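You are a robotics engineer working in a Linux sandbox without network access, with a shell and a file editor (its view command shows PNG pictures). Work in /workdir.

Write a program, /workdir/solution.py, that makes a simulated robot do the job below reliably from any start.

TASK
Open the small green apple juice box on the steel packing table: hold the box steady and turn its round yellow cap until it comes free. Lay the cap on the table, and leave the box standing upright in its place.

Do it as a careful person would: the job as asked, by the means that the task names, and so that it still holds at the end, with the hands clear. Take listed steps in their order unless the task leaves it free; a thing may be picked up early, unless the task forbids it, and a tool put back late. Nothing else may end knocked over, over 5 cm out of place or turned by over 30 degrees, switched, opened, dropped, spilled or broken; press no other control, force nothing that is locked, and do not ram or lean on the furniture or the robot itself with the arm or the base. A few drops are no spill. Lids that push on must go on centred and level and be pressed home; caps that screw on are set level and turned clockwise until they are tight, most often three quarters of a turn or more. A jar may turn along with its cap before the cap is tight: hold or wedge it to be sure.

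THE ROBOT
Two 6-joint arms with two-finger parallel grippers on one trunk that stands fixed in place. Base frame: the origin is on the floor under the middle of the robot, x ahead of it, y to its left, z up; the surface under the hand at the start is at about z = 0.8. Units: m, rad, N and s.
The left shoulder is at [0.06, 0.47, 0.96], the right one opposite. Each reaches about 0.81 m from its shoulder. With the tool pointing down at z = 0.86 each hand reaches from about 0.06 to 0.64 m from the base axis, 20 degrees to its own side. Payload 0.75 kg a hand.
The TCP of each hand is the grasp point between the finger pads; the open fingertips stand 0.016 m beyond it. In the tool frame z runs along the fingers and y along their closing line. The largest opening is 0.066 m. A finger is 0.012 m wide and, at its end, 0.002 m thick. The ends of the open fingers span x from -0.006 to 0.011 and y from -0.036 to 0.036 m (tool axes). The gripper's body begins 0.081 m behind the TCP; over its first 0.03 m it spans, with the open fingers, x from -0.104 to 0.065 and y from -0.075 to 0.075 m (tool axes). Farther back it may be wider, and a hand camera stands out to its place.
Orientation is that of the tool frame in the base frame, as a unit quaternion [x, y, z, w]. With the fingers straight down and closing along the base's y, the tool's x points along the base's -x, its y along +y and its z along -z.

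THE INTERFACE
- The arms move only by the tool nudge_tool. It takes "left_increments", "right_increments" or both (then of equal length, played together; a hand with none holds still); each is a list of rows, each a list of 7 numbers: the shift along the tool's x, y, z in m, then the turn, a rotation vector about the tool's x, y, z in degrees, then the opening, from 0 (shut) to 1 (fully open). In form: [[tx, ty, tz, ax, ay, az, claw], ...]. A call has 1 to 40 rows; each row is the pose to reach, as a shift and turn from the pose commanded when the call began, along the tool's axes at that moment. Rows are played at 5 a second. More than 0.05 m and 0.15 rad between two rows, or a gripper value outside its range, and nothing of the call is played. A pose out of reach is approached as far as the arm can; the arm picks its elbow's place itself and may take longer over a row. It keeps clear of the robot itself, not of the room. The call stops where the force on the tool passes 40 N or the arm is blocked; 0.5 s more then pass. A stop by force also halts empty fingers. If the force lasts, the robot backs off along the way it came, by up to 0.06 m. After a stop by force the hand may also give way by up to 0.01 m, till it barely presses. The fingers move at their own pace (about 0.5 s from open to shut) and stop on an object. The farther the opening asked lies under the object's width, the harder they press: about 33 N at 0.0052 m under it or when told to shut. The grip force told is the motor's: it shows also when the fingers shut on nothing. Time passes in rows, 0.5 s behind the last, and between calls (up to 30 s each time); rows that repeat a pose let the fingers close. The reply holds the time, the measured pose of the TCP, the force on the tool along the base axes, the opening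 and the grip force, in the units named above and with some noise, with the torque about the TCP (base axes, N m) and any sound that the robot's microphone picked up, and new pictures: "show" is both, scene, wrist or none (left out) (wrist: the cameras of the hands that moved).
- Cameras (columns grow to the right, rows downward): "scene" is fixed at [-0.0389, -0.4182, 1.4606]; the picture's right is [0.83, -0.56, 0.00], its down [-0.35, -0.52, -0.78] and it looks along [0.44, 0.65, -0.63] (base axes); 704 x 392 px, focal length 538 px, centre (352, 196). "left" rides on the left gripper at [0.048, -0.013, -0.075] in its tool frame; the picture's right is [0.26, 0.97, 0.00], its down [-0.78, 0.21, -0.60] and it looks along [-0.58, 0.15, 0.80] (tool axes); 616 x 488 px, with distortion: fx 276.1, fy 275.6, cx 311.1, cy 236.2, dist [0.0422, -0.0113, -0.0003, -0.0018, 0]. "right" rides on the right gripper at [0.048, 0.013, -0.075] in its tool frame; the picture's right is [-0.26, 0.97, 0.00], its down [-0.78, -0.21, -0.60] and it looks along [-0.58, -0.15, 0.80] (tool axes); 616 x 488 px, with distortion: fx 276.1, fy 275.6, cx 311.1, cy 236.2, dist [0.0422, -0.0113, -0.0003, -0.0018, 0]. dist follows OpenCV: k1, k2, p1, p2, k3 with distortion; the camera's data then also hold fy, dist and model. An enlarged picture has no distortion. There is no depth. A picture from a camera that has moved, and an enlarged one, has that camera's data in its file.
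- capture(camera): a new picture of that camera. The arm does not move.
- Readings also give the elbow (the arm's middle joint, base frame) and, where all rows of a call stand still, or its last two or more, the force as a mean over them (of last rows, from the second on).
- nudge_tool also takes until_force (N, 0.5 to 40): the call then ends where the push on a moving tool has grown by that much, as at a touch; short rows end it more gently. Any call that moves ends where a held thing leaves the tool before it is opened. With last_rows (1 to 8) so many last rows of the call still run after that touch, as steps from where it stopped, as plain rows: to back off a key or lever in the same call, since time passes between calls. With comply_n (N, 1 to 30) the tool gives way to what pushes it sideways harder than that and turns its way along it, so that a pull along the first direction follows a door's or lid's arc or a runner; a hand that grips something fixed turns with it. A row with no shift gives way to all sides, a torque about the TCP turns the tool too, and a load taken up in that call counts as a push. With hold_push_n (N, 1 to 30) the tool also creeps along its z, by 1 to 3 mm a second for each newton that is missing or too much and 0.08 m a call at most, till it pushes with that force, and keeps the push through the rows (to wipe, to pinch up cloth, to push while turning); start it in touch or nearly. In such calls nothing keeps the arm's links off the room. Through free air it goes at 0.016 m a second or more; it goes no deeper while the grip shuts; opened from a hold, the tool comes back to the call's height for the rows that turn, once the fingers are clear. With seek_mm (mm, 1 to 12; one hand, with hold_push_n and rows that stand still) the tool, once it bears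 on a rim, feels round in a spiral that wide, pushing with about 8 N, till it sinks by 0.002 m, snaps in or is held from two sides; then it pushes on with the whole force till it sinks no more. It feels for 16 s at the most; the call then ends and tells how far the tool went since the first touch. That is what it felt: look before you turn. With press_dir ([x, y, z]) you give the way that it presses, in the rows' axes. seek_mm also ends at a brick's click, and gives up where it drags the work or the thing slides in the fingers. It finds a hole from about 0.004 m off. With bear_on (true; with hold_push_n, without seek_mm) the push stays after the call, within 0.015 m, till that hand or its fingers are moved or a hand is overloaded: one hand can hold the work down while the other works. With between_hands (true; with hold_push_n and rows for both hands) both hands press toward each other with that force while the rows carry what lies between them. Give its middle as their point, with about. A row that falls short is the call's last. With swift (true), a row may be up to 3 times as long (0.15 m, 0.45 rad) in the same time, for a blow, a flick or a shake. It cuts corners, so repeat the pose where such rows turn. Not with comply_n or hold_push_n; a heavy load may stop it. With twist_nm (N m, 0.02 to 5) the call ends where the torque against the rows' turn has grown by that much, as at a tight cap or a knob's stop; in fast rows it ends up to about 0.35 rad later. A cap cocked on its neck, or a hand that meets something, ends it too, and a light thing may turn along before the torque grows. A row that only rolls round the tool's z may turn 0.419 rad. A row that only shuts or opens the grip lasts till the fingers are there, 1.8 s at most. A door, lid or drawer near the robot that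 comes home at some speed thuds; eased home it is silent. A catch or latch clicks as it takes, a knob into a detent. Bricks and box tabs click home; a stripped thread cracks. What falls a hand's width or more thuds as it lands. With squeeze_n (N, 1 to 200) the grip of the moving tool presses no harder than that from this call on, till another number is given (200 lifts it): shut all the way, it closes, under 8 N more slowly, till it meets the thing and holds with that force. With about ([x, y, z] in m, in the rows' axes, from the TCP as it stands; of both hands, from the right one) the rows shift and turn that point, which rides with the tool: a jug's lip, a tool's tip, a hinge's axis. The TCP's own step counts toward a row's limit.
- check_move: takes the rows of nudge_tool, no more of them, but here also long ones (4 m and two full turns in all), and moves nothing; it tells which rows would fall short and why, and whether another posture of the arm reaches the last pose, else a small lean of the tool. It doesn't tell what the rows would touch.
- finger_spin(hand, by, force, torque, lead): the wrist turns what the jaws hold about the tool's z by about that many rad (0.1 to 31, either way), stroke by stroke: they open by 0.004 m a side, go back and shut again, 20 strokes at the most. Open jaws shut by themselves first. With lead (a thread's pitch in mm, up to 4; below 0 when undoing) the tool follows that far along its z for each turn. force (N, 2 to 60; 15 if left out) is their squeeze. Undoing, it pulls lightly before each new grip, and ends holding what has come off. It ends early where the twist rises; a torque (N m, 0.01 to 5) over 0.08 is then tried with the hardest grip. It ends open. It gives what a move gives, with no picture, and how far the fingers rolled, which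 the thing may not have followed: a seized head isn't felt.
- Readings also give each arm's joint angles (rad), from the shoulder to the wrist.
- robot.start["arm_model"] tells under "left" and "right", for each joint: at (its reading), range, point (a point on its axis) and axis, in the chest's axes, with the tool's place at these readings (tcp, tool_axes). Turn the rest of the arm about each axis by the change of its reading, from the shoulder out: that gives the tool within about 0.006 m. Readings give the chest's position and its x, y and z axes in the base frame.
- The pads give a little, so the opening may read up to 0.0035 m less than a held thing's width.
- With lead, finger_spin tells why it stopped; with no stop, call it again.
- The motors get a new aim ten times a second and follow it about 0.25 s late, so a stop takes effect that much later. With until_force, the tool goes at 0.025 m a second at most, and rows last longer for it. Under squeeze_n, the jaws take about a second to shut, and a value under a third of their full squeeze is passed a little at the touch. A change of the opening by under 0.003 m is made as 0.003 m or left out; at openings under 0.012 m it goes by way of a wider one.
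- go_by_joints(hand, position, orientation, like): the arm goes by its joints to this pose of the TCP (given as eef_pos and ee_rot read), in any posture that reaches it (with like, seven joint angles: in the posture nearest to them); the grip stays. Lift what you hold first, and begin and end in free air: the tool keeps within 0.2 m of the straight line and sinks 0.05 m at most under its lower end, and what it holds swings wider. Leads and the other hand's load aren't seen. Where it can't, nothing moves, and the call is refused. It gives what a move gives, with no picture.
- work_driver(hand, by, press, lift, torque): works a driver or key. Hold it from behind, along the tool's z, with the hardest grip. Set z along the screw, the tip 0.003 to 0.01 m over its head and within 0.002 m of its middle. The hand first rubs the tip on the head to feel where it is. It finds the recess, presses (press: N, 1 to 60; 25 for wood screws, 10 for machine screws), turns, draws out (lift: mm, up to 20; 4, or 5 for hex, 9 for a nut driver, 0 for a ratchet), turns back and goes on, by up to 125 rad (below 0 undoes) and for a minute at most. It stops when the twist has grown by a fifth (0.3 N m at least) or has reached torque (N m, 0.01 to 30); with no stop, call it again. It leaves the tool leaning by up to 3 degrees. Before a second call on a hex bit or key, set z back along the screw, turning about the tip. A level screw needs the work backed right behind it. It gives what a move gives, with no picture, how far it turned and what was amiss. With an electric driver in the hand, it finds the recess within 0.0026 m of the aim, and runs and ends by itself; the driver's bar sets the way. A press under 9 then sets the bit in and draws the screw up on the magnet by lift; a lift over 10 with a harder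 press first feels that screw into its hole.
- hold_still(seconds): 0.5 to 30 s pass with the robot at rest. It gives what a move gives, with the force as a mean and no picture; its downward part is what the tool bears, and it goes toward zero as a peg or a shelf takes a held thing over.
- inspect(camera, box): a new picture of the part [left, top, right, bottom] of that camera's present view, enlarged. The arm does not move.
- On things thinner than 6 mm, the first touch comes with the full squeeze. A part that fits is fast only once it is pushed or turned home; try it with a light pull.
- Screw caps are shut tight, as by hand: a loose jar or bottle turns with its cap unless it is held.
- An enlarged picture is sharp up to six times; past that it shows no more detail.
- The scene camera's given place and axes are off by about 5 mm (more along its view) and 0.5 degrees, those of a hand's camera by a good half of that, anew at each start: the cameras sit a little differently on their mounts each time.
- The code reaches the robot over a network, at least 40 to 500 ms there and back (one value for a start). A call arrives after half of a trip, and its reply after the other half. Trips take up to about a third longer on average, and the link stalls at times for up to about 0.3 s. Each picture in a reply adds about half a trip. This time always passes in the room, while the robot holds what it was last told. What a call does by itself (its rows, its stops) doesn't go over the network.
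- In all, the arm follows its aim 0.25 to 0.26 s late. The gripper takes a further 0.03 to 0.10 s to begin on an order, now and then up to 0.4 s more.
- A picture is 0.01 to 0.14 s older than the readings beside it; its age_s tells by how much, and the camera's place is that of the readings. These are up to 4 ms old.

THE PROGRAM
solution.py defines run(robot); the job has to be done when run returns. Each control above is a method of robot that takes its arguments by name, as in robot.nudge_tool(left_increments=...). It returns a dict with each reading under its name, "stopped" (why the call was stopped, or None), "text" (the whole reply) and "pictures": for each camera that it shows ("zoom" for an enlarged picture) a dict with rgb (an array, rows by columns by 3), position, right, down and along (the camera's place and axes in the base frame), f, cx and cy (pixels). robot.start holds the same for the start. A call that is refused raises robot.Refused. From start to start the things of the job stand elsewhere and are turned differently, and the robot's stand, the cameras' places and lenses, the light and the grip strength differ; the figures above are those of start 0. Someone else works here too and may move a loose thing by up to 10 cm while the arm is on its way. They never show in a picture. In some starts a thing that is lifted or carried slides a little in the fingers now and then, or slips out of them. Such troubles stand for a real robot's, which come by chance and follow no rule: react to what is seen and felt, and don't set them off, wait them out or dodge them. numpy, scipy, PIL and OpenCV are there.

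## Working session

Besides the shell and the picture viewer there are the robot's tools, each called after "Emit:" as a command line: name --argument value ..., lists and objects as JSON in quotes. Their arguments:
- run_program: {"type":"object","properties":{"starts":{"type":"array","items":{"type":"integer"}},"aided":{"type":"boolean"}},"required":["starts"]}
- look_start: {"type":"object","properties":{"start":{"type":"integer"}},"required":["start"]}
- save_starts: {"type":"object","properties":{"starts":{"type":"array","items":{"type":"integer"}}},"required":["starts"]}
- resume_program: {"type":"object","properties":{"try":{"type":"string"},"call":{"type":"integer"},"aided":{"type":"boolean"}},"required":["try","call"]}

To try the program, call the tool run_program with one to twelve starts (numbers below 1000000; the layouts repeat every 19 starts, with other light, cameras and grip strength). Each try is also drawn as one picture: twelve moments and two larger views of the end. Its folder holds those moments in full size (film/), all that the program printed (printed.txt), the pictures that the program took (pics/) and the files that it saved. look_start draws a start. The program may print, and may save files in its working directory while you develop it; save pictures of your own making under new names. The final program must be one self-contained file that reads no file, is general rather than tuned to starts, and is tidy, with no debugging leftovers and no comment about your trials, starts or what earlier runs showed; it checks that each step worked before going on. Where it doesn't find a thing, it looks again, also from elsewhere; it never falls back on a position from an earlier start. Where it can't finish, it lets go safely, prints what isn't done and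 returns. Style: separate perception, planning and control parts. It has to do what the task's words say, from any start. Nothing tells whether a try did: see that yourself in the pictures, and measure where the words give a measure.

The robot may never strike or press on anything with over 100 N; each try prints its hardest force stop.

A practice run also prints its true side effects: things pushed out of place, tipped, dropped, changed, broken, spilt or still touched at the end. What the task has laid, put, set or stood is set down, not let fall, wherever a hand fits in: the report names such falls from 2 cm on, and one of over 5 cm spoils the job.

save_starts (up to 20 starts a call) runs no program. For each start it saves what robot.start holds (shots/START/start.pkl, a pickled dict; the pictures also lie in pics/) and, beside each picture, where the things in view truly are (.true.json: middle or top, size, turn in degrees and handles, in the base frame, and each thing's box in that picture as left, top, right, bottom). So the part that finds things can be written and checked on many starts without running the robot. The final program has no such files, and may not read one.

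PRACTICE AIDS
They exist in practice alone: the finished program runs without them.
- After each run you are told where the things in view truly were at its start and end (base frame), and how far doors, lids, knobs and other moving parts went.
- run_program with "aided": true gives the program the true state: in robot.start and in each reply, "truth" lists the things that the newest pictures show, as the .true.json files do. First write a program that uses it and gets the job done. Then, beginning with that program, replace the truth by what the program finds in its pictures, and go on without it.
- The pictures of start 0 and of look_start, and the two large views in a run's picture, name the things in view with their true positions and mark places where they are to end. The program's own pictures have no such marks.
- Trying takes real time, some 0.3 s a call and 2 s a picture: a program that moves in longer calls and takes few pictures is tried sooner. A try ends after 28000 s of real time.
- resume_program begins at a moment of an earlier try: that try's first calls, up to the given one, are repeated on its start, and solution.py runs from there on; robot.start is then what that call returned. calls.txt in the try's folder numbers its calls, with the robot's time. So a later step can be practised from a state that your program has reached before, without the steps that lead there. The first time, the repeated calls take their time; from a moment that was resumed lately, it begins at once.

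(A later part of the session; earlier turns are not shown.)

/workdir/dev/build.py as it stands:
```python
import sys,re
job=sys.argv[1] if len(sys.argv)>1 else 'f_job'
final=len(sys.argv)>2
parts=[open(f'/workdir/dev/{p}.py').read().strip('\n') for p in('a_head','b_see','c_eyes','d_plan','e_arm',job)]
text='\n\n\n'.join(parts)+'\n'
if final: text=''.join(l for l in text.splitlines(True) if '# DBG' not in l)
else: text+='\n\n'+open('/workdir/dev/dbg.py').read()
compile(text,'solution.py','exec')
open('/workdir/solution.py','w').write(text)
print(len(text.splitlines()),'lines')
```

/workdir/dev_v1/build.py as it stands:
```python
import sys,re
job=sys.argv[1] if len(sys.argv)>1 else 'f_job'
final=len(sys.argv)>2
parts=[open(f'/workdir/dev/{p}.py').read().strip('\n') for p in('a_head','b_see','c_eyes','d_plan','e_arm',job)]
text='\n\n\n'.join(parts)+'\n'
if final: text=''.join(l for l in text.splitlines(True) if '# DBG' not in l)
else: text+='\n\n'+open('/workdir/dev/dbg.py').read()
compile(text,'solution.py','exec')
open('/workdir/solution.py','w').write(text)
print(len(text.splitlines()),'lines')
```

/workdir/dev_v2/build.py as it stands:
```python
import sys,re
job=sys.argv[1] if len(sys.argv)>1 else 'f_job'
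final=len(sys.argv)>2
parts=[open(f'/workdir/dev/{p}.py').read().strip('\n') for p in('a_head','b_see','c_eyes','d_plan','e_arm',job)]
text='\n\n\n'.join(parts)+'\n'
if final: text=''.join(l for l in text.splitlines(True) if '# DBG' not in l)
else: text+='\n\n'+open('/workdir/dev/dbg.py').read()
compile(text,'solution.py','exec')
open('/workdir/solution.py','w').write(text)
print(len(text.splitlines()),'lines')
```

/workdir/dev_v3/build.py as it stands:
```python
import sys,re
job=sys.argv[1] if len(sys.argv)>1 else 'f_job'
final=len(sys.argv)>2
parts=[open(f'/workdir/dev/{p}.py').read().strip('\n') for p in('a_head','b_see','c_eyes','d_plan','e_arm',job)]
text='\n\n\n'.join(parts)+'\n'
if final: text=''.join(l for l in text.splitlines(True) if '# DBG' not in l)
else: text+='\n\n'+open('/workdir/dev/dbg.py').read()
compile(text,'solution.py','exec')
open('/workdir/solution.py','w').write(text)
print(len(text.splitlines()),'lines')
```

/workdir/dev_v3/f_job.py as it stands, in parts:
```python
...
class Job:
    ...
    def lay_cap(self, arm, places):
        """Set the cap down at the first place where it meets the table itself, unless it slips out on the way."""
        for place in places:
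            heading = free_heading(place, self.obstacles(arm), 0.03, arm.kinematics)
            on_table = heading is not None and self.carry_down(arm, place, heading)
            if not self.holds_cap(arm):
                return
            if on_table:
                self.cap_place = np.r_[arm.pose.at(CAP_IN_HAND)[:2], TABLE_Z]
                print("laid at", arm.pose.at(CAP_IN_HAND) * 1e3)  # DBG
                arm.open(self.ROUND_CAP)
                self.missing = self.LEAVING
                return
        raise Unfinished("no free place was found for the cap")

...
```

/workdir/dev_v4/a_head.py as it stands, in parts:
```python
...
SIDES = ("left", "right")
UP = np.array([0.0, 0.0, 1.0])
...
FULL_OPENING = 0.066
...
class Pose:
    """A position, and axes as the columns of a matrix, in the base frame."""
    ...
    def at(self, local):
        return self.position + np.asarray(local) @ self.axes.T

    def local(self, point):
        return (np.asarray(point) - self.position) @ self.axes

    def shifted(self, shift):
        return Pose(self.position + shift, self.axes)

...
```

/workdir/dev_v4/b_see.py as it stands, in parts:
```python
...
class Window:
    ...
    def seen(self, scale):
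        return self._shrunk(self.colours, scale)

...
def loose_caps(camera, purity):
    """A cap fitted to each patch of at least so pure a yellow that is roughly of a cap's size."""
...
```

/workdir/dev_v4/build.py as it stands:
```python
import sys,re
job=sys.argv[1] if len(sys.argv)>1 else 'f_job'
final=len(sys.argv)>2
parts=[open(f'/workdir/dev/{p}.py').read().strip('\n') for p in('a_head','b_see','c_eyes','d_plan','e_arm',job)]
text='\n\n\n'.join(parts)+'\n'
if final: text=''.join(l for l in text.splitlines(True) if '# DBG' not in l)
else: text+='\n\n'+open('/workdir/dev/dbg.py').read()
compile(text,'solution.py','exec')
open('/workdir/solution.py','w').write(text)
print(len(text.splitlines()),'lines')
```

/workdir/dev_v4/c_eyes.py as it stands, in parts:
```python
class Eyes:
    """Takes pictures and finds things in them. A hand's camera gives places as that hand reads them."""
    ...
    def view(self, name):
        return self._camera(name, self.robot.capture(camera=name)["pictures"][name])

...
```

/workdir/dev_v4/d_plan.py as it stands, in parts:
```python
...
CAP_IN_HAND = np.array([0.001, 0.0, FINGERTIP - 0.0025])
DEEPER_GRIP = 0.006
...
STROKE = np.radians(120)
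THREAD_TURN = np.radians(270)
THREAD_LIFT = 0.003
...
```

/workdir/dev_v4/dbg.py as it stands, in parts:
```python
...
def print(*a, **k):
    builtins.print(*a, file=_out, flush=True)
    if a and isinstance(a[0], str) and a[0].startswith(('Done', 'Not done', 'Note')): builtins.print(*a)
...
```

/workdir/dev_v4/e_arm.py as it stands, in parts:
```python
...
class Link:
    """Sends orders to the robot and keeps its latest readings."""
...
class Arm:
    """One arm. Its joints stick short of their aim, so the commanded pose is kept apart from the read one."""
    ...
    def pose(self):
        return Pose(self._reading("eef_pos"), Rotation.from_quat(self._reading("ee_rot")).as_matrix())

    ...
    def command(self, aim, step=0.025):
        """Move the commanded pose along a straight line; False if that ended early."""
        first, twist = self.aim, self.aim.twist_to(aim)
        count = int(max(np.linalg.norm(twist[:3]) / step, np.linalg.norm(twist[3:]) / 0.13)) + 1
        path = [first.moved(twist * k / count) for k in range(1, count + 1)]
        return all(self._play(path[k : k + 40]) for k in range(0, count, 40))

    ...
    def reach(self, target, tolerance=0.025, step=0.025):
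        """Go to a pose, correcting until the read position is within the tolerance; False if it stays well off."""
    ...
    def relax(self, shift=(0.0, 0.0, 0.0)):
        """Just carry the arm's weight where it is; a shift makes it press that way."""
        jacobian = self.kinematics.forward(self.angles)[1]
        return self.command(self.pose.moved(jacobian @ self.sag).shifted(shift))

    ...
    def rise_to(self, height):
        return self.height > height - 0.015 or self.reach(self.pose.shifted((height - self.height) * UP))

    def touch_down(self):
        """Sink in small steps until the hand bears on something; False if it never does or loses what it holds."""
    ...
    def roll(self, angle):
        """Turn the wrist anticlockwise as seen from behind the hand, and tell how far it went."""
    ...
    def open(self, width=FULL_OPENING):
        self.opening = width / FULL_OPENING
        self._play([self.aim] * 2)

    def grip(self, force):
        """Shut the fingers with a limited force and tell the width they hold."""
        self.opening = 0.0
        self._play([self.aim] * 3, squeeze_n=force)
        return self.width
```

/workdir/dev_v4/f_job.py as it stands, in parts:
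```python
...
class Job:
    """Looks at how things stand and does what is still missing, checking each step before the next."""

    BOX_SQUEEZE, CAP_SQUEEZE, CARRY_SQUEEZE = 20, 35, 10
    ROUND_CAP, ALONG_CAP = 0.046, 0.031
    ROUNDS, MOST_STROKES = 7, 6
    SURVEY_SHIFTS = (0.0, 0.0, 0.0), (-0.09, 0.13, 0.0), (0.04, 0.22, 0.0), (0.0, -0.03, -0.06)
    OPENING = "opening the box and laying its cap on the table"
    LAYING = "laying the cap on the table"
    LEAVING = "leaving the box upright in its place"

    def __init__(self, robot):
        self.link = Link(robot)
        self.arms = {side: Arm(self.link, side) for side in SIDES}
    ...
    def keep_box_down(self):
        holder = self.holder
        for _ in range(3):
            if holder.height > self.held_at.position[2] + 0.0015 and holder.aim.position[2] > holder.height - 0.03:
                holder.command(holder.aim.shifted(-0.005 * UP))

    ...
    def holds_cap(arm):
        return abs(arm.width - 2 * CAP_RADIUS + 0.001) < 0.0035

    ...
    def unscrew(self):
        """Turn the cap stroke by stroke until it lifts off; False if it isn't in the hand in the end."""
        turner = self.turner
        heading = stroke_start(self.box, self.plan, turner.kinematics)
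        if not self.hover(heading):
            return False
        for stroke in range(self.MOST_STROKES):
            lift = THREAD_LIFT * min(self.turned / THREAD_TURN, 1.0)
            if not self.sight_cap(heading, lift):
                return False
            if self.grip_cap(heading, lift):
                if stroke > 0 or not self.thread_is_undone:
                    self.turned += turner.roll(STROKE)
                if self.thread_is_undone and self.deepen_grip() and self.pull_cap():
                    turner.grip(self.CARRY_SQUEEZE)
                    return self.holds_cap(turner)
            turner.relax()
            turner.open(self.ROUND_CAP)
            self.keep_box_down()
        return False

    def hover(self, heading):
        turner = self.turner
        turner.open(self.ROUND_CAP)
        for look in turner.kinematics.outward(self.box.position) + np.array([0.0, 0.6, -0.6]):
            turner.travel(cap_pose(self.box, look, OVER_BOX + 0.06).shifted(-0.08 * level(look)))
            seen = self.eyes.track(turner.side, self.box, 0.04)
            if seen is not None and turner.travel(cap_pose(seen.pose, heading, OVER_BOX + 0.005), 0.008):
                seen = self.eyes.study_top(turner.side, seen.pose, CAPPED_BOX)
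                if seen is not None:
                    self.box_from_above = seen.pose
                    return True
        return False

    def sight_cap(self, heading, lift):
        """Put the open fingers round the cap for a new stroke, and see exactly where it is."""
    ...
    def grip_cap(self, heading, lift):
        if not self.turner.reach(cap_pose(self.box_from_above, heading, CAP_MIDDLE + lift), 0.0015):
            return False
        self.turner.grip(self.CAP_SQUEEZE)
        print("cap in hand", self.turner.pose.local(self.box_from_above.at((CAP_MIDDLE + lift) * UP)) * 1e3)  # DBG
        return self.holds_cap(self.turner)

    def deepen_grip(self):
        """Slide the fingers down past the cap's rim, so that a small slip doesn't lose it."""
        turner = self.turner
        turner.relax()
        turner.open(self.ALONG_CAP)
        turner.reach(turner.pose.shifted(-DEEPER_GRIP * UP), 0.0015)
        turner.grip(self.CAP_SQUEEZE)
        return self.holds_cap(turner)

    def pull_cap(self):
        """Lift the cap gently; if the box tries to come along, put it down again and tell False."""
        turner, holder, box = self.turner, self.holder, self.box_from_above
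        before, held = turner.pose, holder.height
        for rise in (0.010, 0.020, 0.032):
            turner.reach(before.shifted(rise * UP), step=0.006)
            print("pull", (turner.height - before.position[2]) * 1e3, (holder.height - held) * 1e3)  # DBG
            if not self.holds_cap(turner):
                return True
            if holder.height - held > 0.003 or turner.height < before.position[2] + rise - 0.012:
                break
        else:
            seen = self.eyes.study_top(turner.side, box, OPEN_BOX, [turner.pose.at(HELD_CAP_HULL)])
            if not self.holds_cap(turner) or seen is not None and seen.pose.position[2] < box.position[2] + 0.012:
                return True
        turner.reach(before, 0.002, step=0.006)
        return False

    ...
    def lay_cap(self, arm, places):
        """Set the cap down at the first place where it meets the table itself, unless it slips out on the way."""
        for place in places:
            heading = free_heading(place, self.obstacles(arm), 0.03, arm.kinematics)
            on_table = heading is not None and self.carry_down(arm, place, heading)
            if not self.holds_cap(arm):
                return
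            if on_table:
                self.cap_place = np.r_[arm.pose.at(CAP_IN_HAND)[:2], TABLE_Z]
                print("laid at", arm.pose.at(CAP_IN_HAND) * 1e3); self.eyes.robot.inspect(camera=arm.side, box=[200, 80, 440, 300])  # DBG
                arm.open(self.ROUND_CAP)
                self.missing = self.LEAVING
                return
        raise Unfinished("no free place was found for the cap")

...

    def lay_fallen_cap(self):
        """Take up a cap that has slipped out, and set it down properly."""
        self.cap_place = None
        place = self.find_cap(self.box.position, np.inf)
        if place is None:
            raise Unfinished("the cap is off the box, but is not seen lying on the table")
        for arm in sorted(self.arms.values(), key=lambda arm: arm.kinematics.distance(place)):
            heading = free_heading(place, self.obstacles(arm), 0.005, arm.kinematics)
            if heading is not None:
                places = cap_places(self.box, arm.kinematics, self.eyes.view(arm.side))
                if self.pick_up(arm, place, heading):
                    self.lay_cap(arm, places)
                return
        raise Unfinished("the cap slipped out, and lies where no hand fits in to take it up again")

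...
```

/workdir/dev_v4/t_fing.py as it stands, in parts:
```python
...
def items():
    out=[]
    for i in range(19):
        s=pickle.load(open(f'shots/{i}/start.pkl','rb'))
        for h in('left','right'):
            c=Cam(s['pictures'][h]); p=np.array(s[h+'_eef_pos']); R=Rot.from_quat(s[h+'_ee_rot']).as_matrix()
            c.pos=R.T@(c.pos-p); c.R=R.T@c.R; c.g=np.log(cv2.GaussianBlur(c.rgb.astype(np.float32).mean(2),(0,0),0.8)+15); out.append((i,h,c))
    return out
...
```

```bash
cd /workdir; grep "^k " runs/042_start600001/debug.txt | sed -e 's/array//g' | cut -c1-200
```

```text
k 0 force 35 depth 6.1 loc [-3.3 -3.4  6. ] w 25.7 919.0 (([327., -13., 923.]), 1) (([327., -12., 919.]), 0) 
k 1 force 35 depth 3.9 loc [-1.4 -4.9  8.5] w 26.4 919.0 (([326., -13., 923.]), 0) (([326., -13., 921.]), 12) HOOK
k 1 remedy 20 (([326., -13., 921.]), 12)
k 1 remedy 35 (([327., -13., 920.]), 25)
k 2 force 12 depth 4.9 loc [-6.3 -4.5  8.4] w 26.7 919.0 (([325., -14., 922.]), 1) (([324., -14., 919.]), 1) 
k 3 force 35 depth 8.0 loc [-6.7 -4.6  2.8] w 25.7 919.0 (([324., -14., 923.]), 1) (([324., -14., 919.]), 0) 
k 4 force 35 depth 6.3 loc [-7.9 -3.5  4.5] w 25.4 920.0 (([325., -12., 924.]), 5) (([324., -14., 919.]), 0) 
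k 5 force 12 depth 7.5 loc [-5.9 -4.5  4.6] w 26.4 919.0 (([325., -13., 923.]), 4) (([326., -13., 921.]), 12) HOOK
k 5 remedy 20 (([324., -14., 919.]), 0)
k 6 force 35 depth 5.0 loc [-5.9 -4.5  6.5] w 26.1 919.0 (([324., -15., 924.]), 1) (([324., -14., 919.]), 0) 
k 7 force 35 depth 4.8 loc [-7.4 -4.1  5.7] w 25.1 920.0 (([325., -12., 924.]), 5) (([324., -13., 919.]), 0) 
k 8 force 12 depth 3.8 loc [-5.9 -4.   8. ] w 27.1 919.0 (([324., -13., 922.]), 1) (([324., -14., 919.]), 1) 
k 9 force 35 depth 4.2 loc [-6.7 -3.7  6.7] w 25.7 920.0 (([325., -14., 924.]), 4) (([326., -15., 921.]), 13) 
k 10 force 35 depth 7.5 loc [-4.7 -4.5  3.5] w 25.7 919.0 (([324., -13., 923.]), 0) (([324., -12., 921.]), 12) HOOK
k 10 remedy 20 (([323., -14., 919.]), 0)
k 11 force 12 depth 5.9 loc [-7.3 -4.6  7.2] w 26.4 919.0 (([324., -12., 923.]), 1) (([324., -12., 921.]), 13) HOOK
k 11 remedy 20 (([323., -14., 919.]), 0)
k 12 force 35 depth 8.8 loc [-7.1 -4.3  3. ] w 25.4 920.0 (([324., -12., 926.]), 2) (([322., -10., 920.]), 35) 
k 13 force 35 depth 6.2 loc [-8.6 -6.9  6. ] w 28.4 920.0 (([321., -12., 920.]), 30) (([321.,  -9., 920.]), 46) 
k 14 force 12 depth 4.0 loc [-8.4 -8.1  8.7] w 26.1 920.0 (([320., -11., 920.]), 39) (([320.,  -8., 919.]), 39) 
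k 15 force 35 depth 6.1 loc [-8.2 -5.9  6.4] w 27.1 921.0 (([321.,  -8., 921.]), 63) (([321.,  -6., 921.]), 66) 
k 16 force 35 depth 6.7 loc [-12.   -8.1   6. ] w 13.9 921.0 (([318.,  -7., 924.]), 78) (([319.,  -3., 921.]), 79) 
k 17 force 12 depth 6.7 loc [-13.4 -13.8   2.9] w 25.7 922.0 (([316., -10., 925.]), 79) (([318.,  -4., 922.]), 93) 
k 18 force 35 depth 3.2 loc [-15.1  -8.7   5.8] w 12.2 923.0 (([316.,  -7., 926.]), 81) (([319.,  -2., 921.]), 94) 
k 19 force 35 depth 5.8 loc [-12.9  -7.4  10.1] w 13.2 921.0 (([322.,  -6., 924.]), 79) (([321.,   1., 920.]), 99) 
k 20 force 12 depth 6.8 loc [-18.   -5.2  -0.2] w 15.5 922.0 (([313., -21., 920.]), 3) (([313., -21., 920.]), 3) 
k 21 force 35 depth 6.6 loc [-23.6  -1.6   6.2] w 0.0 920.0 (([311., -15., 920.]), 5) (([312., -15., 920.]), 5) 
k 22 force 35 depth 8.0 loc [-23.7  -2.8   2.3] w 0.0 920.0 (([310., -17., 920.]), 4) (([311., -17., 920.]), 4) 
k 23 force 12 depth 6.1 loc [-23.3  -2.6   4.4] w 0.0 920.0 (([308., -18., 920.]), 4) (([308., -18., 920.]), 4) 
k 24 force 35 depth 3.9 loc [-24.1  -3.4   8.3] w 0.0 920.0 (([308., -18., 920.]), 4) (([308., -18., 920.]), 4) 
k 25 force 35 depth 7.1 loc [-24.3  -2.7   6.1] w 0.0 920.0 (([309., -18., 920.]), 4) (([309., -18., 920.]), 4) 
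k 26 force 12 depth 4.1 loc [-23.5  -3.4   6.5] w 0.0 920.0 (([309., -18., 920.]), 4) (([309., -18., 920.]), 4) 
k 27 force 35 depth 4.1 loc [-23.   -2.9   6.8] w 0.0 920.0 (([309., -16., 920.]), 6) (([309., -16., 920.]), 6) 
k 28 force 35 depth 8.1 loc [-23.7  -3.4   2.6] w 0.0 920.0 (([308., -18., 920.]), 4) (([308., -18., 920.]), 4) 
k 29 force 12 depth 8.3 loc [-24.6  -3.3   1.9] w 0.0 920.0 (([308., -18., 920.]), 4) (([308., -18., 920.]), 4) 
k 30 force 35 depth 4.6 loc [-24.5   2.2   6.5] w 0.0 920.0 (([308., -17., 920.]), 4) (([309., -17., 920.]), 4) 
k 31 force 35 depth 6.9 loc [-23.7  -3.8   3. ] w 0.0 920.0 (([308., -18., 920.]), 4) (([308., -18., 920.]), 4) 
k 32 force 12 depth 8.0 loc [-23.6   3.4   5.1] w 0.0 920.0 (([308., -18., 920.]), 4) (([308., -18., 920.]), 4) 
k 33 force 35 depth 4.3 loc [-23.2  -1.6   6.4] w 0.0 920.0 (([308., -18., 920.]), 4) (([308., -18., 920.]), 4) 
k 34 force 35 depth 7.8 loc [-23.2  -3.1   1.6] w 0.0 920.0 (([308., -18., 920.]), 3) (([308., -18., 920.]), 3) 
k 35 force 12 depth 3.9 loc [-22.7   1.1   6.6] w 0.0 920.0 (([309., -18., 920.]), 3) (([309., -18., 920.]), 3) 
k 36 force 35 depth 8.4 loc [-23.9   0.3   3. ] w 0.0 920.0 (([309., -18., 920.]), 3) (([309., -18., 920.]), 3) 
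k 37 force 35 depth 6.5 loc [-24.1   2.1   4.6] w 0.0 920.0 (([309., -18., 920.]), 4) (([309., -18., 920.]), 4) 
k 38 force 12 depth 7.0 loc [-23.   -4.2   2.6] w 0.0 920.0 (([308., -18., 920.]), 4) (([308., -18., 920.]), 4) 
k 39 force 35 depth 8.0 loc [-22.6  -2.9   4.3] w 0.0 920.0 (([309., -20., 920.]), 2) (([309., -20., 920.]), 2) 
k 40 force 35 depth 7.0 loc [-24.2   2.1   4. ] w 0.0 920.0 (([309., -19., 920.]), 2) (([309., -19., 920.]), 2) 
k 41 force 12 depth 7.6 loc [-24.8  -2.2   1. ] w 0.0 920.0 (([309., -18., 920.]), 3) (([309., -18., 920.]), 3) 
k 42 force 35 depth 8.0 loc [-25.   -1.6   2.3] w 0.0 920.0 (([308., -15., 920.]), 5) (([308., -15., 920.]), 5) 
k 43 force 35 depth 8.0 loc [-24.5   1.    3.9] w 0.0 920.0 (([308., -15., 920.]), 5) (([308., -15., 920.]), 5) 
k 44 force 12 depth 5.3 loc [-25.5  -0.4   6.6] w 0.0 920.0 (([308., -15., 920.]), 5) (([308., -15., 920.]), 5) 
k 45 force 35 depth 7.1 loc [-24.5   0.3   5.1] w 0.0 920.0 (([308., -15., 920.]), 5) (([308., -15., 920.]), 5) 
k 46 force 35 depth 5.4 loc [-24.7   0.7   4.6] w 0.0 920.0 (([308., -15., 920.]), 5) (([308., -15., 920.]), 5) 
k 47 force 12 depth 4.6 loc [-24.5   0.3   9. ] w 0.0 920.0 (([309., -15., 920.]), 5) (([309., -15., 920.]), 5) 
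k 48 force 35 depth 3.6 loc [-22.9  -3.7  10.7] w 0.0 920.0 (([308., -16., 920.]), 5) (([308., -16., 920.]), 5) 
k 49 force 35 depth 5.3 loc [-24.   -5.2   3.5] w 0.0 920.0 (([308., -16., 920.]), 5) (([308., -16., 920.]), 5) 
k 50 force 12 depth 6.9 loc [-24.   -3.3   2. ] w 0.0 920.0 (([308., -16., 920.]), 5) (([308., -16., 920.]), 5) 
k 51 force 35 depth 8.2 loc [-23.7  -3.2   2.9] w 0.0 920.0 (([307., -17., 920.]), 4) (([308., -17., 920.]), 4) 
k 52 force 35 depth 7.9 loc [-23.9   0.2   4.3] w 0.0 920.0 (([308., -16., 920.]), 4) (([308., -17., 920.]), 4) 
k 53 force 12 depth 6.3 loc [-23.6  -2.1   3.2] w 0.0 920.0 (([308., -17., 920.]), 4) (([308., -17., 920.]), 4) 
k 54 force 35 depth 9.0 loc [-24.3  -0.8   2. ] w 0.0 920.0 (([307., -16., 920.]), 5) (([307., -16., 920.]), 4) 
k 55 force 35 depth 4.5 loc [-23.9   2.1   6.9] w 0.0 920.0 (([308., -16., 920.]), 4) (([308., -16., 920.]), 4) 
k 56 force 12 depth 4.5 loc [-23.1  -4.2   8. ] w 0.0 920.0 (([308., -16., 920.]), 4) (([308., -16., 920.]), 4) 
k 57 force 35 depth 7.2 loc [-24.5   0.7   3.2] w 0.0 920.0 (([308., -16., 920.]), 4) (([308., -16., 920.]), 4) 
k 58 force 35 depth 5.3 loc [-23.3  -3.4   5.1] w 0.0 920.0 (([308., -16., 920.]), 4) (([308., -16., 920.]), 4) 
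k 59 force 12 depth 7.0 loc [-23.8  -2.1   4.3] w 0.0 920.0 (([308., -16., 920.]), 5) (([308., -16., 920.]), 5) 
k 60 force 35 depth 6.5 loc [-22.1  -3.1   6.8] w 0.0 920.0 (([308., -18., 920.]), 3) (([308., -18., 920.]), 3) 
k 61 force 35 depth 7.4 loc [-24.4  -0.8   3.3] w 0.0 920.0 (([308., -18., 920.]), 3) (([308., -18., 920.]), 3) 
k 62 force 12 depth 5.7 loc [-23.6   2.3   6.2] w 0.0 920.0 (([309., -17., 920.]), 3) (([309., -17., 920.]), 3) 
k 63 force 35 depth 3.7 loc [-22.7  -0.5   6.6] w 0.0 920.0 (([308., -17., 920.]), 4) (([308., -17., 920.]), 4) 
k 64 force 35 depth 4.7 loc [-23.4  -3.6   5.6] w 0.0 920.0 (([308., -16., 920.]), 4) (([308., -16., 920.]), 4) 
k 65 force 12 depth 4.9 loc [-24.1  -1.2   5.5] w 0.0 920.0 (([308., -16., 920.]), 4) (([308., -16., 920.]), 4) 
k 66 force 35 depth 8.8 loc [-23.9  -2.5   2.9] w 0.0 920.0 (([307., -17., 920.]), 4) (([307., -17., 920.]), 4) 
k 67 force 35 depth 7.7 loc [-24.2  -6.6   0. ] w 0.0 920.0 (([308., -16., 920.]), 4) (([308., -16., 920.]), 4) 
k 68 force 12 depth 6.6 loc [-22.9  -7.8   4.4] w 0.0 920.0 (([308., -17., 920.]), 4) (([308., -16., 920.]), 4) 
k 69 force 35 depth 7.1 loc [-24.8  -2.5   3.7] w 0.0 920.0 (([308., -16., 920.]), 4) (([308., -16., 920.]), 4) 
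```

```bash
cd /workdir; cat > dev/x_stick.py <<'E'
def run(robot):
    link = Link(robot)
    arm = Arm(link, "right")
    def show(tag):
        t = [x for x in link.readings.get("truth", []) if x["name"] == "lid"]
        print("Note", tag, "t %.1f" % link.readings["time"], "tcp", arm.pose.position * 1e3, "w %.1f" % (arm.width * 1e3), [(x["centre"], x["yaw"], x["tilt"], arm.pose.local(x["centre"]) * 1e3) for x in t])
    show("start")
    robot.inspect(camera="right", box=[230, 150, 390, 280])
    arm.open(0.046); robot.capture(camera="right"); show("open")
E
python3 dev/build.py x_stick
```

```text
1040 lines
```

Emit:
resume_program --try "038_start600001" --call 66 --aided true

```text
start 600001: the program ran to its end; ended at 86 s after 3 calls; force stops 0; side effects: juice is still touched; juice/cap is still touched; picture: runs/043_start600001/film.png
truly, at the start (base frame, m): juice box middle [0.319, -0.011, 0.859], turned -63.0 degrees; lid middle [0.319, -0.011, 0.916], turned -63.0 degrees; rubber stamp middle [0.51, 0.07, 0.839], turned -90.0 degrees; tare key middle [0.517, 0.17, 0.841], slid to -0.0 (shut 0.0, open 0.002); marker pen middle [0.472, 0.25, 0.809], turned -90.0 degrees; packing slip middle [0.52, -0.03, 0.8], turned -90.0 degrees; void slip middle [0.51, -0.17, 0.8], its own corners [[0.468, -0.11, 0.8], [0.477, -0.235, 0.8], [0.552, -0.23, 0.8], [0.543, -0.105, 0.8]], 100% lying open; label roll middle [0.58, -0.15, 0.838], turned -90.0 degrees
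truly, at the end (base frame, m): juice box middle [0.327, -0.013, 0.859], turned -63.0 degrees; lid middle [0.327, -0.003, 0.953], turned -54.0 degrees; rubber stamp middle [0.51, 0.07, 0.839], turned -90.0 degrees; packing slip middle [0.52, -0.03, 0.8], turned -90.0 degrees; void slip middle [0.51, -0.17, 0.8], its own corners [[0.468, -0.11, 0.8], [0.477, -0.235, 0.8], [0.552, -0.23, 0.8], [0.543, -0.105, 0.8]], 100% lying open; label roll middle [0.58, -0.15, 0.838], turned -90.0 degrees; marker pen middle [0.472, 0.25, 0.809], turned -90.0 degrees; print key middle [0.677, -0.045, 0.89], slid to -0.0 (shut 0.0, open 0.002); label printer middle [0.727, -0.01, 0.844], turned -90.0 degrees; parcel scale middle [0.638, 0.25, 0.826], turned -90.0 degrees; ink pad middle [0.715, -0.185, 0.808], turned -90.0 degrees; label roll middle [0.762, -0.01, 0.847], turned -90.0 degrees; printer lid middle [0.763, -0.01, 0.903], turned to -0.0 degrees (shut 0.0, open 100.0)
truly, parts that move: tare key slides from 0 (shut) to 2 (open) mm: -0 at the start, -0 to -0 on the way, -0 at the end; print key slides from 0 (shut) to 2 (open) mm: -0 at the start, -0 to -0 on the way, -0 at the end; printer lid turns from 0 (shut) to 100 (open) degrees: -0 at the start, -0 to -0 on the way, -0 at the end
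Note start t 83.7 tcp [331.2 -16.3 957.5] w 25.7 [([0.327, -0.013, 0.952], -54.0, 2, array([-4.2, -3.1,  5.6]))]
Note open t 86.1 tcp [331.2 -16.4 957.6] w 45.9 [([0.327, -0.003, 0.953], -54.0, 2, array([ -4.3, -13.2,   5. ]))]
```

Emit:
resume_program --try "038_start600001" --call 78 --aided true

```text
start 600001: the program ran to its end; ended at 101 s after 3 calls; force stops 0; side effects: juice is still touched; juice/cap is still touched; picture: runs/044_start600001/film.png
truly, at the start (base frame, m): juice box middle [0.319, -0.011, 0.859], turned -63.0 degrees; lid middle [0.319, -0.011, 0.916], turned -63.0 degrees; rubber stamp middle [0.51, 0.07, 0.839], turned -90.0 degrees; tare key middle [0.517, 0.17, 0.841], slid to -0.0 (shut 0.0, open 0.002); marker pen middle [0.472, 0.25, 0.809], turned -90.0 degrees; packing slip middle [0.52, -0.03, 0.8], turned -90.0 degrees; void slip middle [0.51, -0.17, 0.8], its own corners [[0.468, -0.11, 0.8], [0.477, -0.235, 0.8], [0.552, -0.23, 0.8], [0.543, -0.105, 0.8]], 100% lying open; label roll middle [0.58, -0.15, 0.838], turned -90.0 degrees
truly, at the end (base frame, m): juice box middle [0.326, -0.013, 0.859], turned -63.0 degrees; lid middle [0.356, -0.167, 0.811], turned 172.0 degrees; void slip middle [0.51, -0.17, 0.8], its own corners [[0.468, -0.11, 0.8], [0.477, -0.235, 0.8], [0.552, -0.23, 0.8], [0.543, -0.105, 0.8]], 100% lying open; rubber stamp middle [0.51, 0.07, 0.839], turned -90.0 degrees; packing slip middle [0.52, -0.03, 0.8], turned -90.0 degrees; label roll middle [0.58, -0.15, 0.838], turned -90.0 degrees; tare key middle [0.517, 0.17, 0.841], slid to -0.0 (shut 0.0, open 0.002); nut bag middle [0.6, -0.33, 0.815]; marker pen middle [0.472, 0.25, 0.809], turned -90.0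 degrees; ink pad middle [0.715, -0.185, 0.808], turned -90.0 degrees; print key middle [0.677, -0.045, 0.89], slid to -0.0 (shut 0.0, open 0.002); label printer middle [0.727, -0.01, 0.844], turned -90.0 degrees; parcel scale middle [0.638, 0.25, 0.826], turned -90.0 degrees; label roll middle [0.762, -0.01, 0.847], turned -90.0 degrees; printer lid middle [0.763, -0.01, 0.903], turned to -0.0 degrees (shut 0.0, open 100.0)
truly, parts that move: tare key slides from 0 (shut) to 2 (open) mm: -0 at the start, -0 to -0 on the way, -0 at the end; print key slides from 0 (shut) to 2 (open) mm: -0 at the start, -0 to -0 on the way, -0 at the end; printer lid turns from 0 (shut) to 100 (open) degrees: -0 at the start, -0 to -0 on the way, -0 at the end
Note start t 98.2 tcp [ 350.7 -163.6  818.4] w 26.1 [([0.349, -0.16, 0.812], 172.0, 5, array([-1.4,  3.7,  6.4]))]
Note open t 100.6 tcp [ 350.5 -163.7  818.1] w 46.2 [([0.356, -0.167, 0.811], 172.0, 5, array([-1.4, -6.3,  7.1]))]
```

```bash
cd /workdir; cat > dev/x_stick.py <<'E'
SEED, FORCES, CYCLES = 1, (35, 12), 60
def run(robot):
    link = Link(robot)
    arm = Arm(link, "right")
    arm.opening = 0.031 / FULL_OPENING
    rng = np.random.default_rng(SEED)
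    last = {}
    def truth(name="lid"):
        t = [x for x in link.readings.get("truth", []) if x["name"] == name]
        if t: last[name] = np.array(t[0]["centre"]), t[0]["tilt"]
        return last[name]
    def neck():
        return truth("juice box")[0] + off
    off = truth()[0] - truth("juice box")[0]
    arm.relax()
    P0 = arm.pose
    hand_off = P0.position - truth()[0]
    spot = np.array([0.35, -0.15, 0.8])
    def servo(goal, tol=0.001):
        for _ in range(4):
            e = goal - truth()[0]
            if np.linalg.norm(e) < tol + 0.0004: break
            arm.reach(arm.pose.shifted(e), tol, step=0.01)
    count = {}
    for k in range(CYCLES):
        depth, force = rng.uniform(0.004, 0.009), FORCES[k % len(FORCES)]
        c, tilt = truth()
        if np.linalg.norm(c - neck()) > 0.005 or tilt > 20:
            print("Note lost", c * 1e3, tilt); break
        P = Pose(c + hand_off, P0.axes).moved(np.r_[0, 0, -depth, 0, 0, rng.uniform(-0.2, 0.5)])
        arm.reach(P, 0.0015)
        w = arm.grip(force)
        arm.reach(arm.pose.shifted(0.032 * UP), step=0.006)
        if force > 12: arm.grip(10)
        low = Pose(spot + 0.03 * UP, arm.pose.axes)
        arm.command(arm.aim.shifted([spot[0] - arm.pose.position[0], spot[1] - arm.pose.position[1], 0]))
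        arm.reach(low, 0.008); arm.touch_down()
        before, tilt = truth()
        arm.open()
        moved = np.linalg.norm((truth()[0] - before)[:2])
        hooked = moved > 0.014
        count.setdefault(force, []).append(hooked)
        print("k", k, "force", force, "depth %.1f" % (depth * 1e3), "w %.1f" % (w * 1e3), "z", before[2], tilt, "moved %.1f" % (moved * 1e3), truth()[0][2], truth()[1], "HOOK" if hooked else "")
        if hooked:
            robot.capture(camera="right")
            for f in (20, 35, 50, 20, 35, 50):
                arm.grip(f); before = truth()[0]; arm.open()
                moved = np.linalg.norm((truth()[0] - before)[:2])
                print("k", k, "remedy", f, "moved %.1f" % (moved * 1e3), truth()[0][2], truth()[1])
                if moved < 0.014: break
        arm.grip(10)
        arm.reach(arm.pose.shifted(0.14 * UP))
        arm.reach(Pose(arm.pose.position + neck() + 0.025 * UP - truth()[0], P0.axes), 0.004)
        servo(neck() + 0.012 * UP); servo(neck() + 0.006 * UP); servo(neck() + 0.001 * UP, 0.0015)
        arm.open(0.031)
    print("Note", {f: (int(sum(v)), len(v)) for f, v in count.items()})
E
python3 dev/build.py x_stick
```

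```text
1087 lines
```

Emit:
resume_program --try "038_start600001" --call 57 --aided true

```text
start 600001: the program ran to its end; ended at 164 s after 73 calls; force stops 0; side effects: juice is still touched; juice/cap is still touched; picture: runs/045_start600001/film.png
truly, at the start (base frame, m): juice box middle [0.319, -0.011, 0.859], turned -63.0 degrees; lid middle [0.319, -0.011, 0.916], turned -63.0 degrees; rubber stamp middle [0.51, 0.07, 0.839], turned -90.0 degrees; tare key middle [0.517, 0.17, 0.841], slid to -0.0 (shut 0.0, open 0.002); marker pen middle [0.472, 0.25, 0.809], turned -90.0 degrees; packing slip middle [0.52, -0.03, 0.8], turned -90.0 degrees; void slip middle [0.51, -0.17, 0.8], its own corners [[0.468, -0.11, 0.8], [0.477, -0.235, 0.8], [0.552, -0.23, 0.8], [0.543, -0.105, 0.8]], 100% lying open; label roll middle [0.58, -0.15, 0.838], turned -90.0 degrees
truly, at the end (base frame, m): juice box middle [0.326, -0.013, 0.859], turned -63.0 degrees; lid middle [0.328, -0.014, 0.92], turned -65.0 degrees; rubber stamp middle [0.51, 0.07, 0.839], turned -90.0 degrees; packing slip middle [0.52, -0.03, 0.8], turned -90.0 degrees; void slip middle [0.51, -0.17, 0.8], its own corners [[0.468, -0.11, 0.8], [0.477, -0.235, 0.8], [0.552, -0.23, 0.8], [0.543, -0.105, 0.8]], 100% lying open; label roll middle [0.58, -0.15, 0.838], turned -90.0 degrees; marker pen middle [0.472, 0.25, 0.809], turned -90.0 degrees; print key middle [0.677, -0.045, 0.89], slid to -0.0 (shut 0.0, open 0.002); label printer middle [0.727, -0.01, 0.844], turned -90.0 degrees; parcel scale middle [0.638, 0.25, 0.826], turned -90.0 degrees; ink pad middle [0.715, -0.185, 0.808], turned -90.0 degrees; nut bag middle [0.6, -0.33, 0.815]; printer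 lid middle [0.763, -0.01, 0.903], turned to -0.0 degrees (shut 0.0, open 100.0); label roll middle [0.762, -0.01, 0.847], turned -90.0 degrees
truly, parts that move: tare key slides from 0 (shut) to 2 (open) mm: -0 at the start, -0 to -0 on the way, -0 at the end; print key slides from 0 (shut) to 2 (open) mm: -0 at the start, -0 to -0 on the way, -0 at the end; printer lid turns from 0 (shut) to 100 (open) degrees: -0 at the start, -0 to -0 on the way, -0 at the end
Note lost [328. -14. 920.] 21
Note {35: (0, 1), 12: (0, 1)}
```

```bash
cd /workdir; grep "^k " runs/045_start600001/debug.txt | sed -e 's/array//g' | cut -c1-200
```

```text
k 0 force 35 depth 6.6 w 25.7 z 0.811 1 moved 2.2 0.805 0 
k 1 force 12 depth 4.7 w 27.1 z 0.807 0 moved 1.0 0.805 0 
```

```bash
cd /workdir; python3 - <<'E'
p='dev/x_stick.py'; s=open(p).read()
s=s.replace("if np.linalg.norm(c - neck()) > 0.005 or tilt > 20:","if tilt > 8: force = 3\n        if np.linalg.norm(c - neck()) > 0.008 or tilt > 45:")
s=s.replace("servo(neck() + 0.001 * UP, 0.0015)","servo(neck() + 0.003 * UP); servo(neck(), 0.001)")
s=s.replace("SEED, FORCES, CYCLES = 1,","SEED, FORCES, CYCLES = 2,")
open(p,'w').write(s)
E
python3 dev/build.py x_stick
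```

```text
1088 lines
```

Emit:
resume_program --try "038_start600001" --call 57 --aided true

```text
start 600001: the program ran to its end; ended at 285 s after 192 calls; force stops 1, the hardest at 40 N; side effects: juice tipped; juice was pushed out of place; juice is still touched; picture: runs/046_start600001/film.png
truly, at the start (base frame, m): juice box middle [0.319, -0.011, 0.859], turned -63.0 degrees; lid middle [0.319, -0.011, 0.916], turned -63.0 degrees; rubber stamp middle [0.51, 0.07, 0.839], turned -90.0 degrees; tare key middle [0.517, 0.17, 0.841], slid to -0.0 (shut 0.0, open 0.002); marker pen middle [0.472, 0.25, 0.809], turned -90.0 degrees; packing slip middle [0.52, -0.03, 0.8], turned -90.0 degrees; void slip middle [0.51, -0.17, 0.8], its own corners [[0.468, -0.11, 0.8], [0.477, -0.235, 0.8], [0.552, -0.23, 0.8], [0.543, -0.105, 0.8]], 100% lying open; label roll middle [0.58, -0.15, 0.838], turned -90.0 degrees
truly, at the end (base frame, m): juice box middle [0.324, -0.017, 0.873], turned -64.0 degrees; lid middle [0.348, -0.064, 0.901], turned -19.0 degrees; rubber stamp middle [0.51, 0.07, 0.839], turned -90.0 degrees; packing slip middle [0.52, -0.03, 0.8], turned -90.0 degrees; void slip middle [0.51, -0.17, 0.8], its own corners [[0.468, -0.11, 0.8], [0.477, -0.235, 0.8], [0.552, -0.23, 0.8], [0.543, -0.105, 0.8]], 100% lying open; tare key middle [0.517, 0.17, 0.841], slid to -0.0 (shut 0.0, open 0.002); label roll middle [0.58, -0.15, 0.838], turned -90.0 degrees; marker pen middle [0.472, 0.25, 0.809], turned -90.0 degrees; print key middle [0.677, -0.045, 0.89], slid to -0.0 (shut 0.0, open 0.002); label printer middle [0.727, -0.01, 0.844], turned -90.0 degrees; parcel scale middle [0.638, 0.25, 0.826], turned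 -90.0 degrees; ink pad middle [0.715, -0.185, 0.808], turned -90.0 degrees; nut bag middle [0.6, -0.33, 0.815]; label roll middle [0.762, -0.01, 0.847], turned -90.0 degrees; printer lid middle [0.763, -0.01, 0.903], turned to -0.0 degrees (shut 0.0, open 100.0)
truly, parts that move: tare key slides from 0 (shut) to 2 (open) mm: -0 at the start, -0 to -0 on the way, -0 at the end; print key slides from 0 (shut) to 2 (open) mm: -0 at the start, -0 to -0 on the way, -0 at the end; printer lid turns from 0 (shut) to 100 (open) degrees: -0 at the start, -0 to -0 on the way, -0 at the end
Note lost [348. -64. 901.] 62
Note {35: (0, 2), 12: (0, 1)}
```

```bash
cd /workdir; grep "^k " runs/046_start600001/debug.txt | sed -e 's/array//g' | cut -c1-200
```

```text
k 0 force 35 depth 5.3 w 26.1 z 0.809 1 moved 2.2 0.805 0 
k 1 force 12 depth 8.1 w 27.1 z 0.808 1 moved 2.0 0.805 0 
k 2 force 35 depth 7.0 w 26.4 z 0.903 62 moved 0.0 0.902 62 
```

```bash
cd /workdir; python3 - <<'E'
p='dev/f_job.py'; s=open(p).read()
s=s.replace("BOX_SQUEEZE, CAP_SQUEEZE, CARRY_SQUEEZE = 20, 35, 10","BOX_SQUEEZE, CAP_SQUEEZE, CARRY_SQUEEZE = 20, 35, 12")
old=s[s.index("        for stroke in range(self.MOST_STROKES):"):s.index("    def hover(self, heading):")]
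new='''        may_be_loose = self.thread_is_undone
        for _ in range(self.MOST_STROKES):
            lift = THREAD_LIFT * min(self.turned / THREAD_TURN, 1.0)
            if not self.sight_cap(heading, lift):
                return False
            if self.grip_cap(heading, lift):
                if not may_be_loose:
                    self.turned += turner.roll(STROKE)
                if self.thread_is_undone and self.deepen_grip() and self.pull_cap():
                    return True
                # A cap that slipped out may just lie on the spout, so it is lifted once more before it is turned.
                may_be_loose = self.thread_is_undone and not (may_be_loose or self.holds_cap(turner))
            turner.relax()
            turner.open(self.ROUND_CAP)
            self.keep_box_down()
        return False

'''
s=s.replace(old,new)
s=s.replace('''        turner.reach(turner.pose.shifted(-DEEPER_GRIP * UP), 0.0015)
        turner.grip(self.CAP_SQUEEZE)''','''        turner.reach(turner.pose.shifted(-DEEPER_GRIP * UP), 0.0015)
        turner.grip(self.CARRY_SQUEEZE)''')
s=s.replace('''        """Lift the cap gently; if the box tries to come along, put it down again and tell False."""''','''        """Lift the cap gently; False if it slips out, or if the box comes along and is put down again."""''')
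s=s.replace('''            if not self.holds_cap(turner):
                return True
            if holder.height''','''            if not self.holds_cap(turner):
                return False
            if holder.height''')
s=s.replace('''            if not self.holds_cap(turner) or seen is not None and seen.pose.position[2] < box.position[2] + 0.012:
                return True
''','''            if not self.holds_cap(turner) or seen is not None and seen.pose.position[2] < box.position[2] + 0.012:
                return self.holds_cap(turner)
''')
s=s.replace('''                print("laid at", arm.pose.at(CAP_IN_HAND) * 1e3); self.eyes.robot.inspect(camera=arm.side, box=[200, 80, 440, 300])  # DBG
                arm.open(self.ROUND_CAP)
''','''                print("laid at", arm.pose.at(CAP_IN_HAND) * 1e3)  # DBG
                self.release_cap(arm)
''')
s=s.replace('''    def lay_fallen_cap(self):''','''    def release_cap(self, arm):
        """Open the fingers; as long as the cap clings to one of them, squeeze it loose and open again."""
        arm.open(self.ROUND_CAP)
        for force in (20, self.CAP_SQUEEZE) * 4:
            if not self.eyes.cap_clings(arm.side):
                return
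            arm.grip(force)
            arm.open(self.ROUND_CAP)

    def lay_fallen_cap(self):''')
s=s.replace("ROUNDS, MOST_STROKES = 7, 6","ROUNDS, MOST_STROKES = 7, 7")
open(p,'w').write(s)
p='dev/c_eyes.py'; s=open(p).read()
s+='''
    def cap_clings(self, name):
        """Whether the cap, let go on the table, has gone aside with one of the fingers."""
        offsets = [self.arms[name].pose.local(cap.place) for cap in loose_caps(self.view(name), self.PALE)]
        print("released", [offset * 1e3 for offset in offsets])  # DBG
        return any(abs(ahead) < 0.02 and 0.006 < abs(aside) < 0.02 for ahead, aside, _ in offsets)
'''
open(p,'w').write(s)
E
cat > dev/x_stick.py <<'E'
exec(open('/workdir/dev/f_job.py').read()) if False else None
E
python3 - <<'E'
s=open('/workdir/dev/f_job.py').read()
s=s[:s.index("def run(robot):")]+'''def run(robot):
    job = Job.__new__(Job)
    job.link = Link(robot)
    job.arms = {side: Arm(job.link, side) for side in SIDES}
    job.eyes = Eyes.__new__(Eyes); job.eyes.robot = robot; job.eyes.arms = job.arms; job.eyes.mounts = {s: np.zeros(3) for s in SIDES}
    arm = job.arms["right"]
    job.release_cap(arm)
    arm.rise_to(0.9)
    robot.capture(camera="right")
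'''
open('/workdir/dev/x_stick.py','w').write(s)
E
python3 dev/build.py x_stick; cat dev/build_inj.py; cat dev/inj*.py 2>/dev/null | head -120
```

```text
1374 lines
import sys,subprocess,pickle,json,glob
subprocess.run(['python3','/workdir/dev/build.py'])
L={}
for k in range(19):
    st=pickle.load(open(f'/workdir/shots/{k}/start.pkl','rb')) if False else None
    t=[x for f in glob.glob(f'/workdir/shots/{k}/**/*scene*.true.json',recursive=True) for x in (lambda j: j if isinstance(j,list) else j['things'])(json.load(open(f))) if x['name']=='juice box' and x['centre'][0]<.8]
    L[k]=t[0]['centre'][:2]+[t[0].get('yaw')]
F={int(a.split('=')[0])%19:a.split('=')[1] for a in sys.argv[1:]}
print({k:L[k] for k in (F or L)})
s=open('/workdir/solution.py').read()+open('/workdir/dev/inject.py').read().replace('@LAYOUTS@',repr(L)).replace('@FAULTS@',repr(F))
compile(s,'s','exec'); open('/workdir/solution.py','w').write(s)

# ---- fault injection (dev only) ----
LAYOUTS = @LAYOUTS@
FAULTS = @FAULTS@
def _which(robot):
    t = [x for x in robot.start.get('truth', []) if x['name'] == 'juice box' and x['centre'][0] < 0.8]
    if not t: return None
    return min(LAYOUTS, key=lambda k: np.hypot(LAYOUTS[k][0] - t[0]['centre'][0], LAYOUTS[k][1] - t[0]['centre'][1]))
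def _drop(arm):
    arm.open(0.034); arm.grip(35); print('Note: INJECTED drop at', arm.pose.position * 1e3, arm.width)
def _inject(fault):
    once = [True]
    if fault.startswith('drop_carry'):
        frac = float(fault.split(':')[1]); old = Job.lay_cap
        def lay(self, arm, places):
            if once[0]:
                once[0] = False
                p = arm.pose; arm.reach(p.shifted(np.r_[(places[0] - p.position)[:2] * frac, 0]), 0.004); _drop(arm)
            return old(self, arm, places)
        Job.lay_cap = lay
    if fault.startswith('place'):
        _, x, y = fault.split(':'); old = Job.lay_cap
        def lay(self, arm, places):
            if once[0]:
                once[0] = False
                place = self.box.position + [float(x), float(y), 0]
                h = arm.kinematics.outward(place)
                arm.travel(cap_pose(upright(place), h, OVER_BOX), 0.005); _drop(arm)
            return old(self, arm, places)
        Job.lay_cap = lay
    if fault.startswith('drop_pull'):
        k = int(fault.split(':')[1]); oldp = Job.pull_cap; oldr = Arm.reach; n = [None]
        def pull(self):
            if once[0]: n[0] = k; once[0] = False
            return oldp(self)
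        def reach(self, *a, **kw):
            r = oldr(self, *a, **kw)
            if n[0] is not None:
                n[0] -= 1
                if n[0] == 0: n[0] = None; _drop(self)
            return r
        Job.pull_cap = pull; Arm.reach = reach
    if fault.startswith('moved'):
        _, dx, dy, cnt = fault.split(':'); olds = Eyes.search; left = [int(cnt)]
        def search(self, name, *a):
            s = olds(self, name, *a)
            if s is not None and left[0] > 0:
                left[0] -= 1; print('Note: INJECTED offset'); s = replace(s, pose=s.pose.shifted(np.array([float(dx), float(dy), 0])))
            return s
        Eyes.search = search
    if fault == 'early':
        globals()['THREAD_TURN'] = np.radians(100)
    if fault == 'shift':
        oldf = shift_into_reach
        globals()['shift_into_reach'] = lambda box, kin, spare: -0.025 * level(kin.outward(box.position))
    if fault == 'second':
        oldh = hold_plans
        globals()['hold_plans'] = lambda *a: oldh(*a)[1:]
    if fault == 'fail_once':
        oldg = Job.grip_cap
        Job.grip_cap = lambda self, *a: self.spare_reach > 0 and oldg(self, *a)
    if fault == 'blind':
        oldv = Eyes.view
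        def view(self, name):
            v = oldv(self, name)
            return replace(v, rgb=v.rgb * 0 + 90) if name == 'scene' else v
        Eyes.view = view
_run2 = run
def run(robot):
    for f in FAULTS.get(_which(robot), '').split('+'):
        if f: print('Note: fault', f); _inject(f)
    _run2(robot)
_inject0 = _inject
def _inject(fault):
    if fault.startswith('squeeze'): Job.BOX_SQUEEZE = float(fault.split(':')[1])
    else: _inject0(fault)
_inject1 = _inject
def _inject(fault):
    if fault.startswith('refuse'):
        n = int(fault.split(':')[1]); old = Link.order; count = [0]
        def order(self, control, **kw):
            if control == 'go_by_joints':
                count[0] += 1
                if count[0] <= n: raise self.robot.Refused('injected')
                count[0] = 0
            return old(self, control, **kw)
        Link.order = order
    else: _inject1(fault)
```

Emit:
resume_program --try "038_start600001" --call 81 --aided true

```text
start 600001: the program ran to its end; ended at 111 s after 10 calls; force stops 0; side effects: juice is still touched; picture: runs/047_start600001/film.png
truly, at the start (base frame, m): juice box middle [0.319, -0.011, 0.859], turned -63.0 degrees; lid middle [0.319, -0.011, 0.916], turned -63.0 degrees; rubber stamp middle [0.51, 0.07, 0.839], turned -90.0 degrees; tare key middle [0.517, 0.17, 0.841], slid to -0.0 (shut 0.0, open 0.002); marker pen middle [0.472, 0.25, 0.809], turned -90.0 degrees; packing slip middle [0.52, -0.03, 0.8], turned -90.0 degrees; void slip middle [0.51, -0.17, 0.8], its own corners [[0.468, -0.11, 0.8], [0.477, -0.235, 0.8], [0.552, -0.23, 0.8], [0.543, -0.105, 0.8]], 100% lying open; label roll middle [0.58, -0.15, 0.838], turned -90.0 degrees
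truly, at the end (base frame, m): juice box middle [0.326, -0.013, 0.859], turned -63.0 degrees; lid middle [0.347, -0.159, 0.805], turned 175.0 degrees; void slip middle [0.51, -0.17, 0.8], its own corners [[0.468, -0.11, 0.8], [0.477, -0.235, 0.8], [0.552, -0.23, 0.8], [0.543, -0.105, 0.8]], 100% lying open; rubber stamp middle [0.51, 0.07, 0.839], turned -90.0 degrees; packing slip middle [0.52, -0.03, 0.8], turned -90.0 degrees; label roll middle [0.58, -0.15, 0.838], turned -90.0 degrees; tare key middle [0.517, 0.17, 0.841], slid to -0.0 (shut 0.0, open 0.002); marker pen middle [0.472, 0.25, 0.809], turned -90.0 degrees; nut bag middle [0.6, -0.33, 0.815]; print key middle [0.677, -0.045, 0.89], slid to -0.0 (shut 0.0, open 0.002); ink pad middle [0.715, -0.185, 0.808], turned -90.0 degrees; label printer middle [0.727, -0.01, 0.844], turned -90.0 degrees; parcel scale middle [0.638, 0.25, 0.826], turned -90.0 degrees; label roll middle [0.762, -0.01, 0.847], turned -90.0 degrees; printer lid middle [0.763, -0.01, 0.903], turned to -0.0 degrees (shut 0.0, open 100.0)
truly, parts that move: tare key slides from 0 (shut) to 2 (open) mm: -0 at the start, -0 to -0 on the way, -0 at the end; print key slides from 0 (shut) to 2 (open) mm: -0 at the start, -0 to -0 on the way, -0 at the end; printer lid turns from 0 (shut) to 100 (open) degrees: -0 at the start, -0 to -0 on the way, -0 at the end
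```

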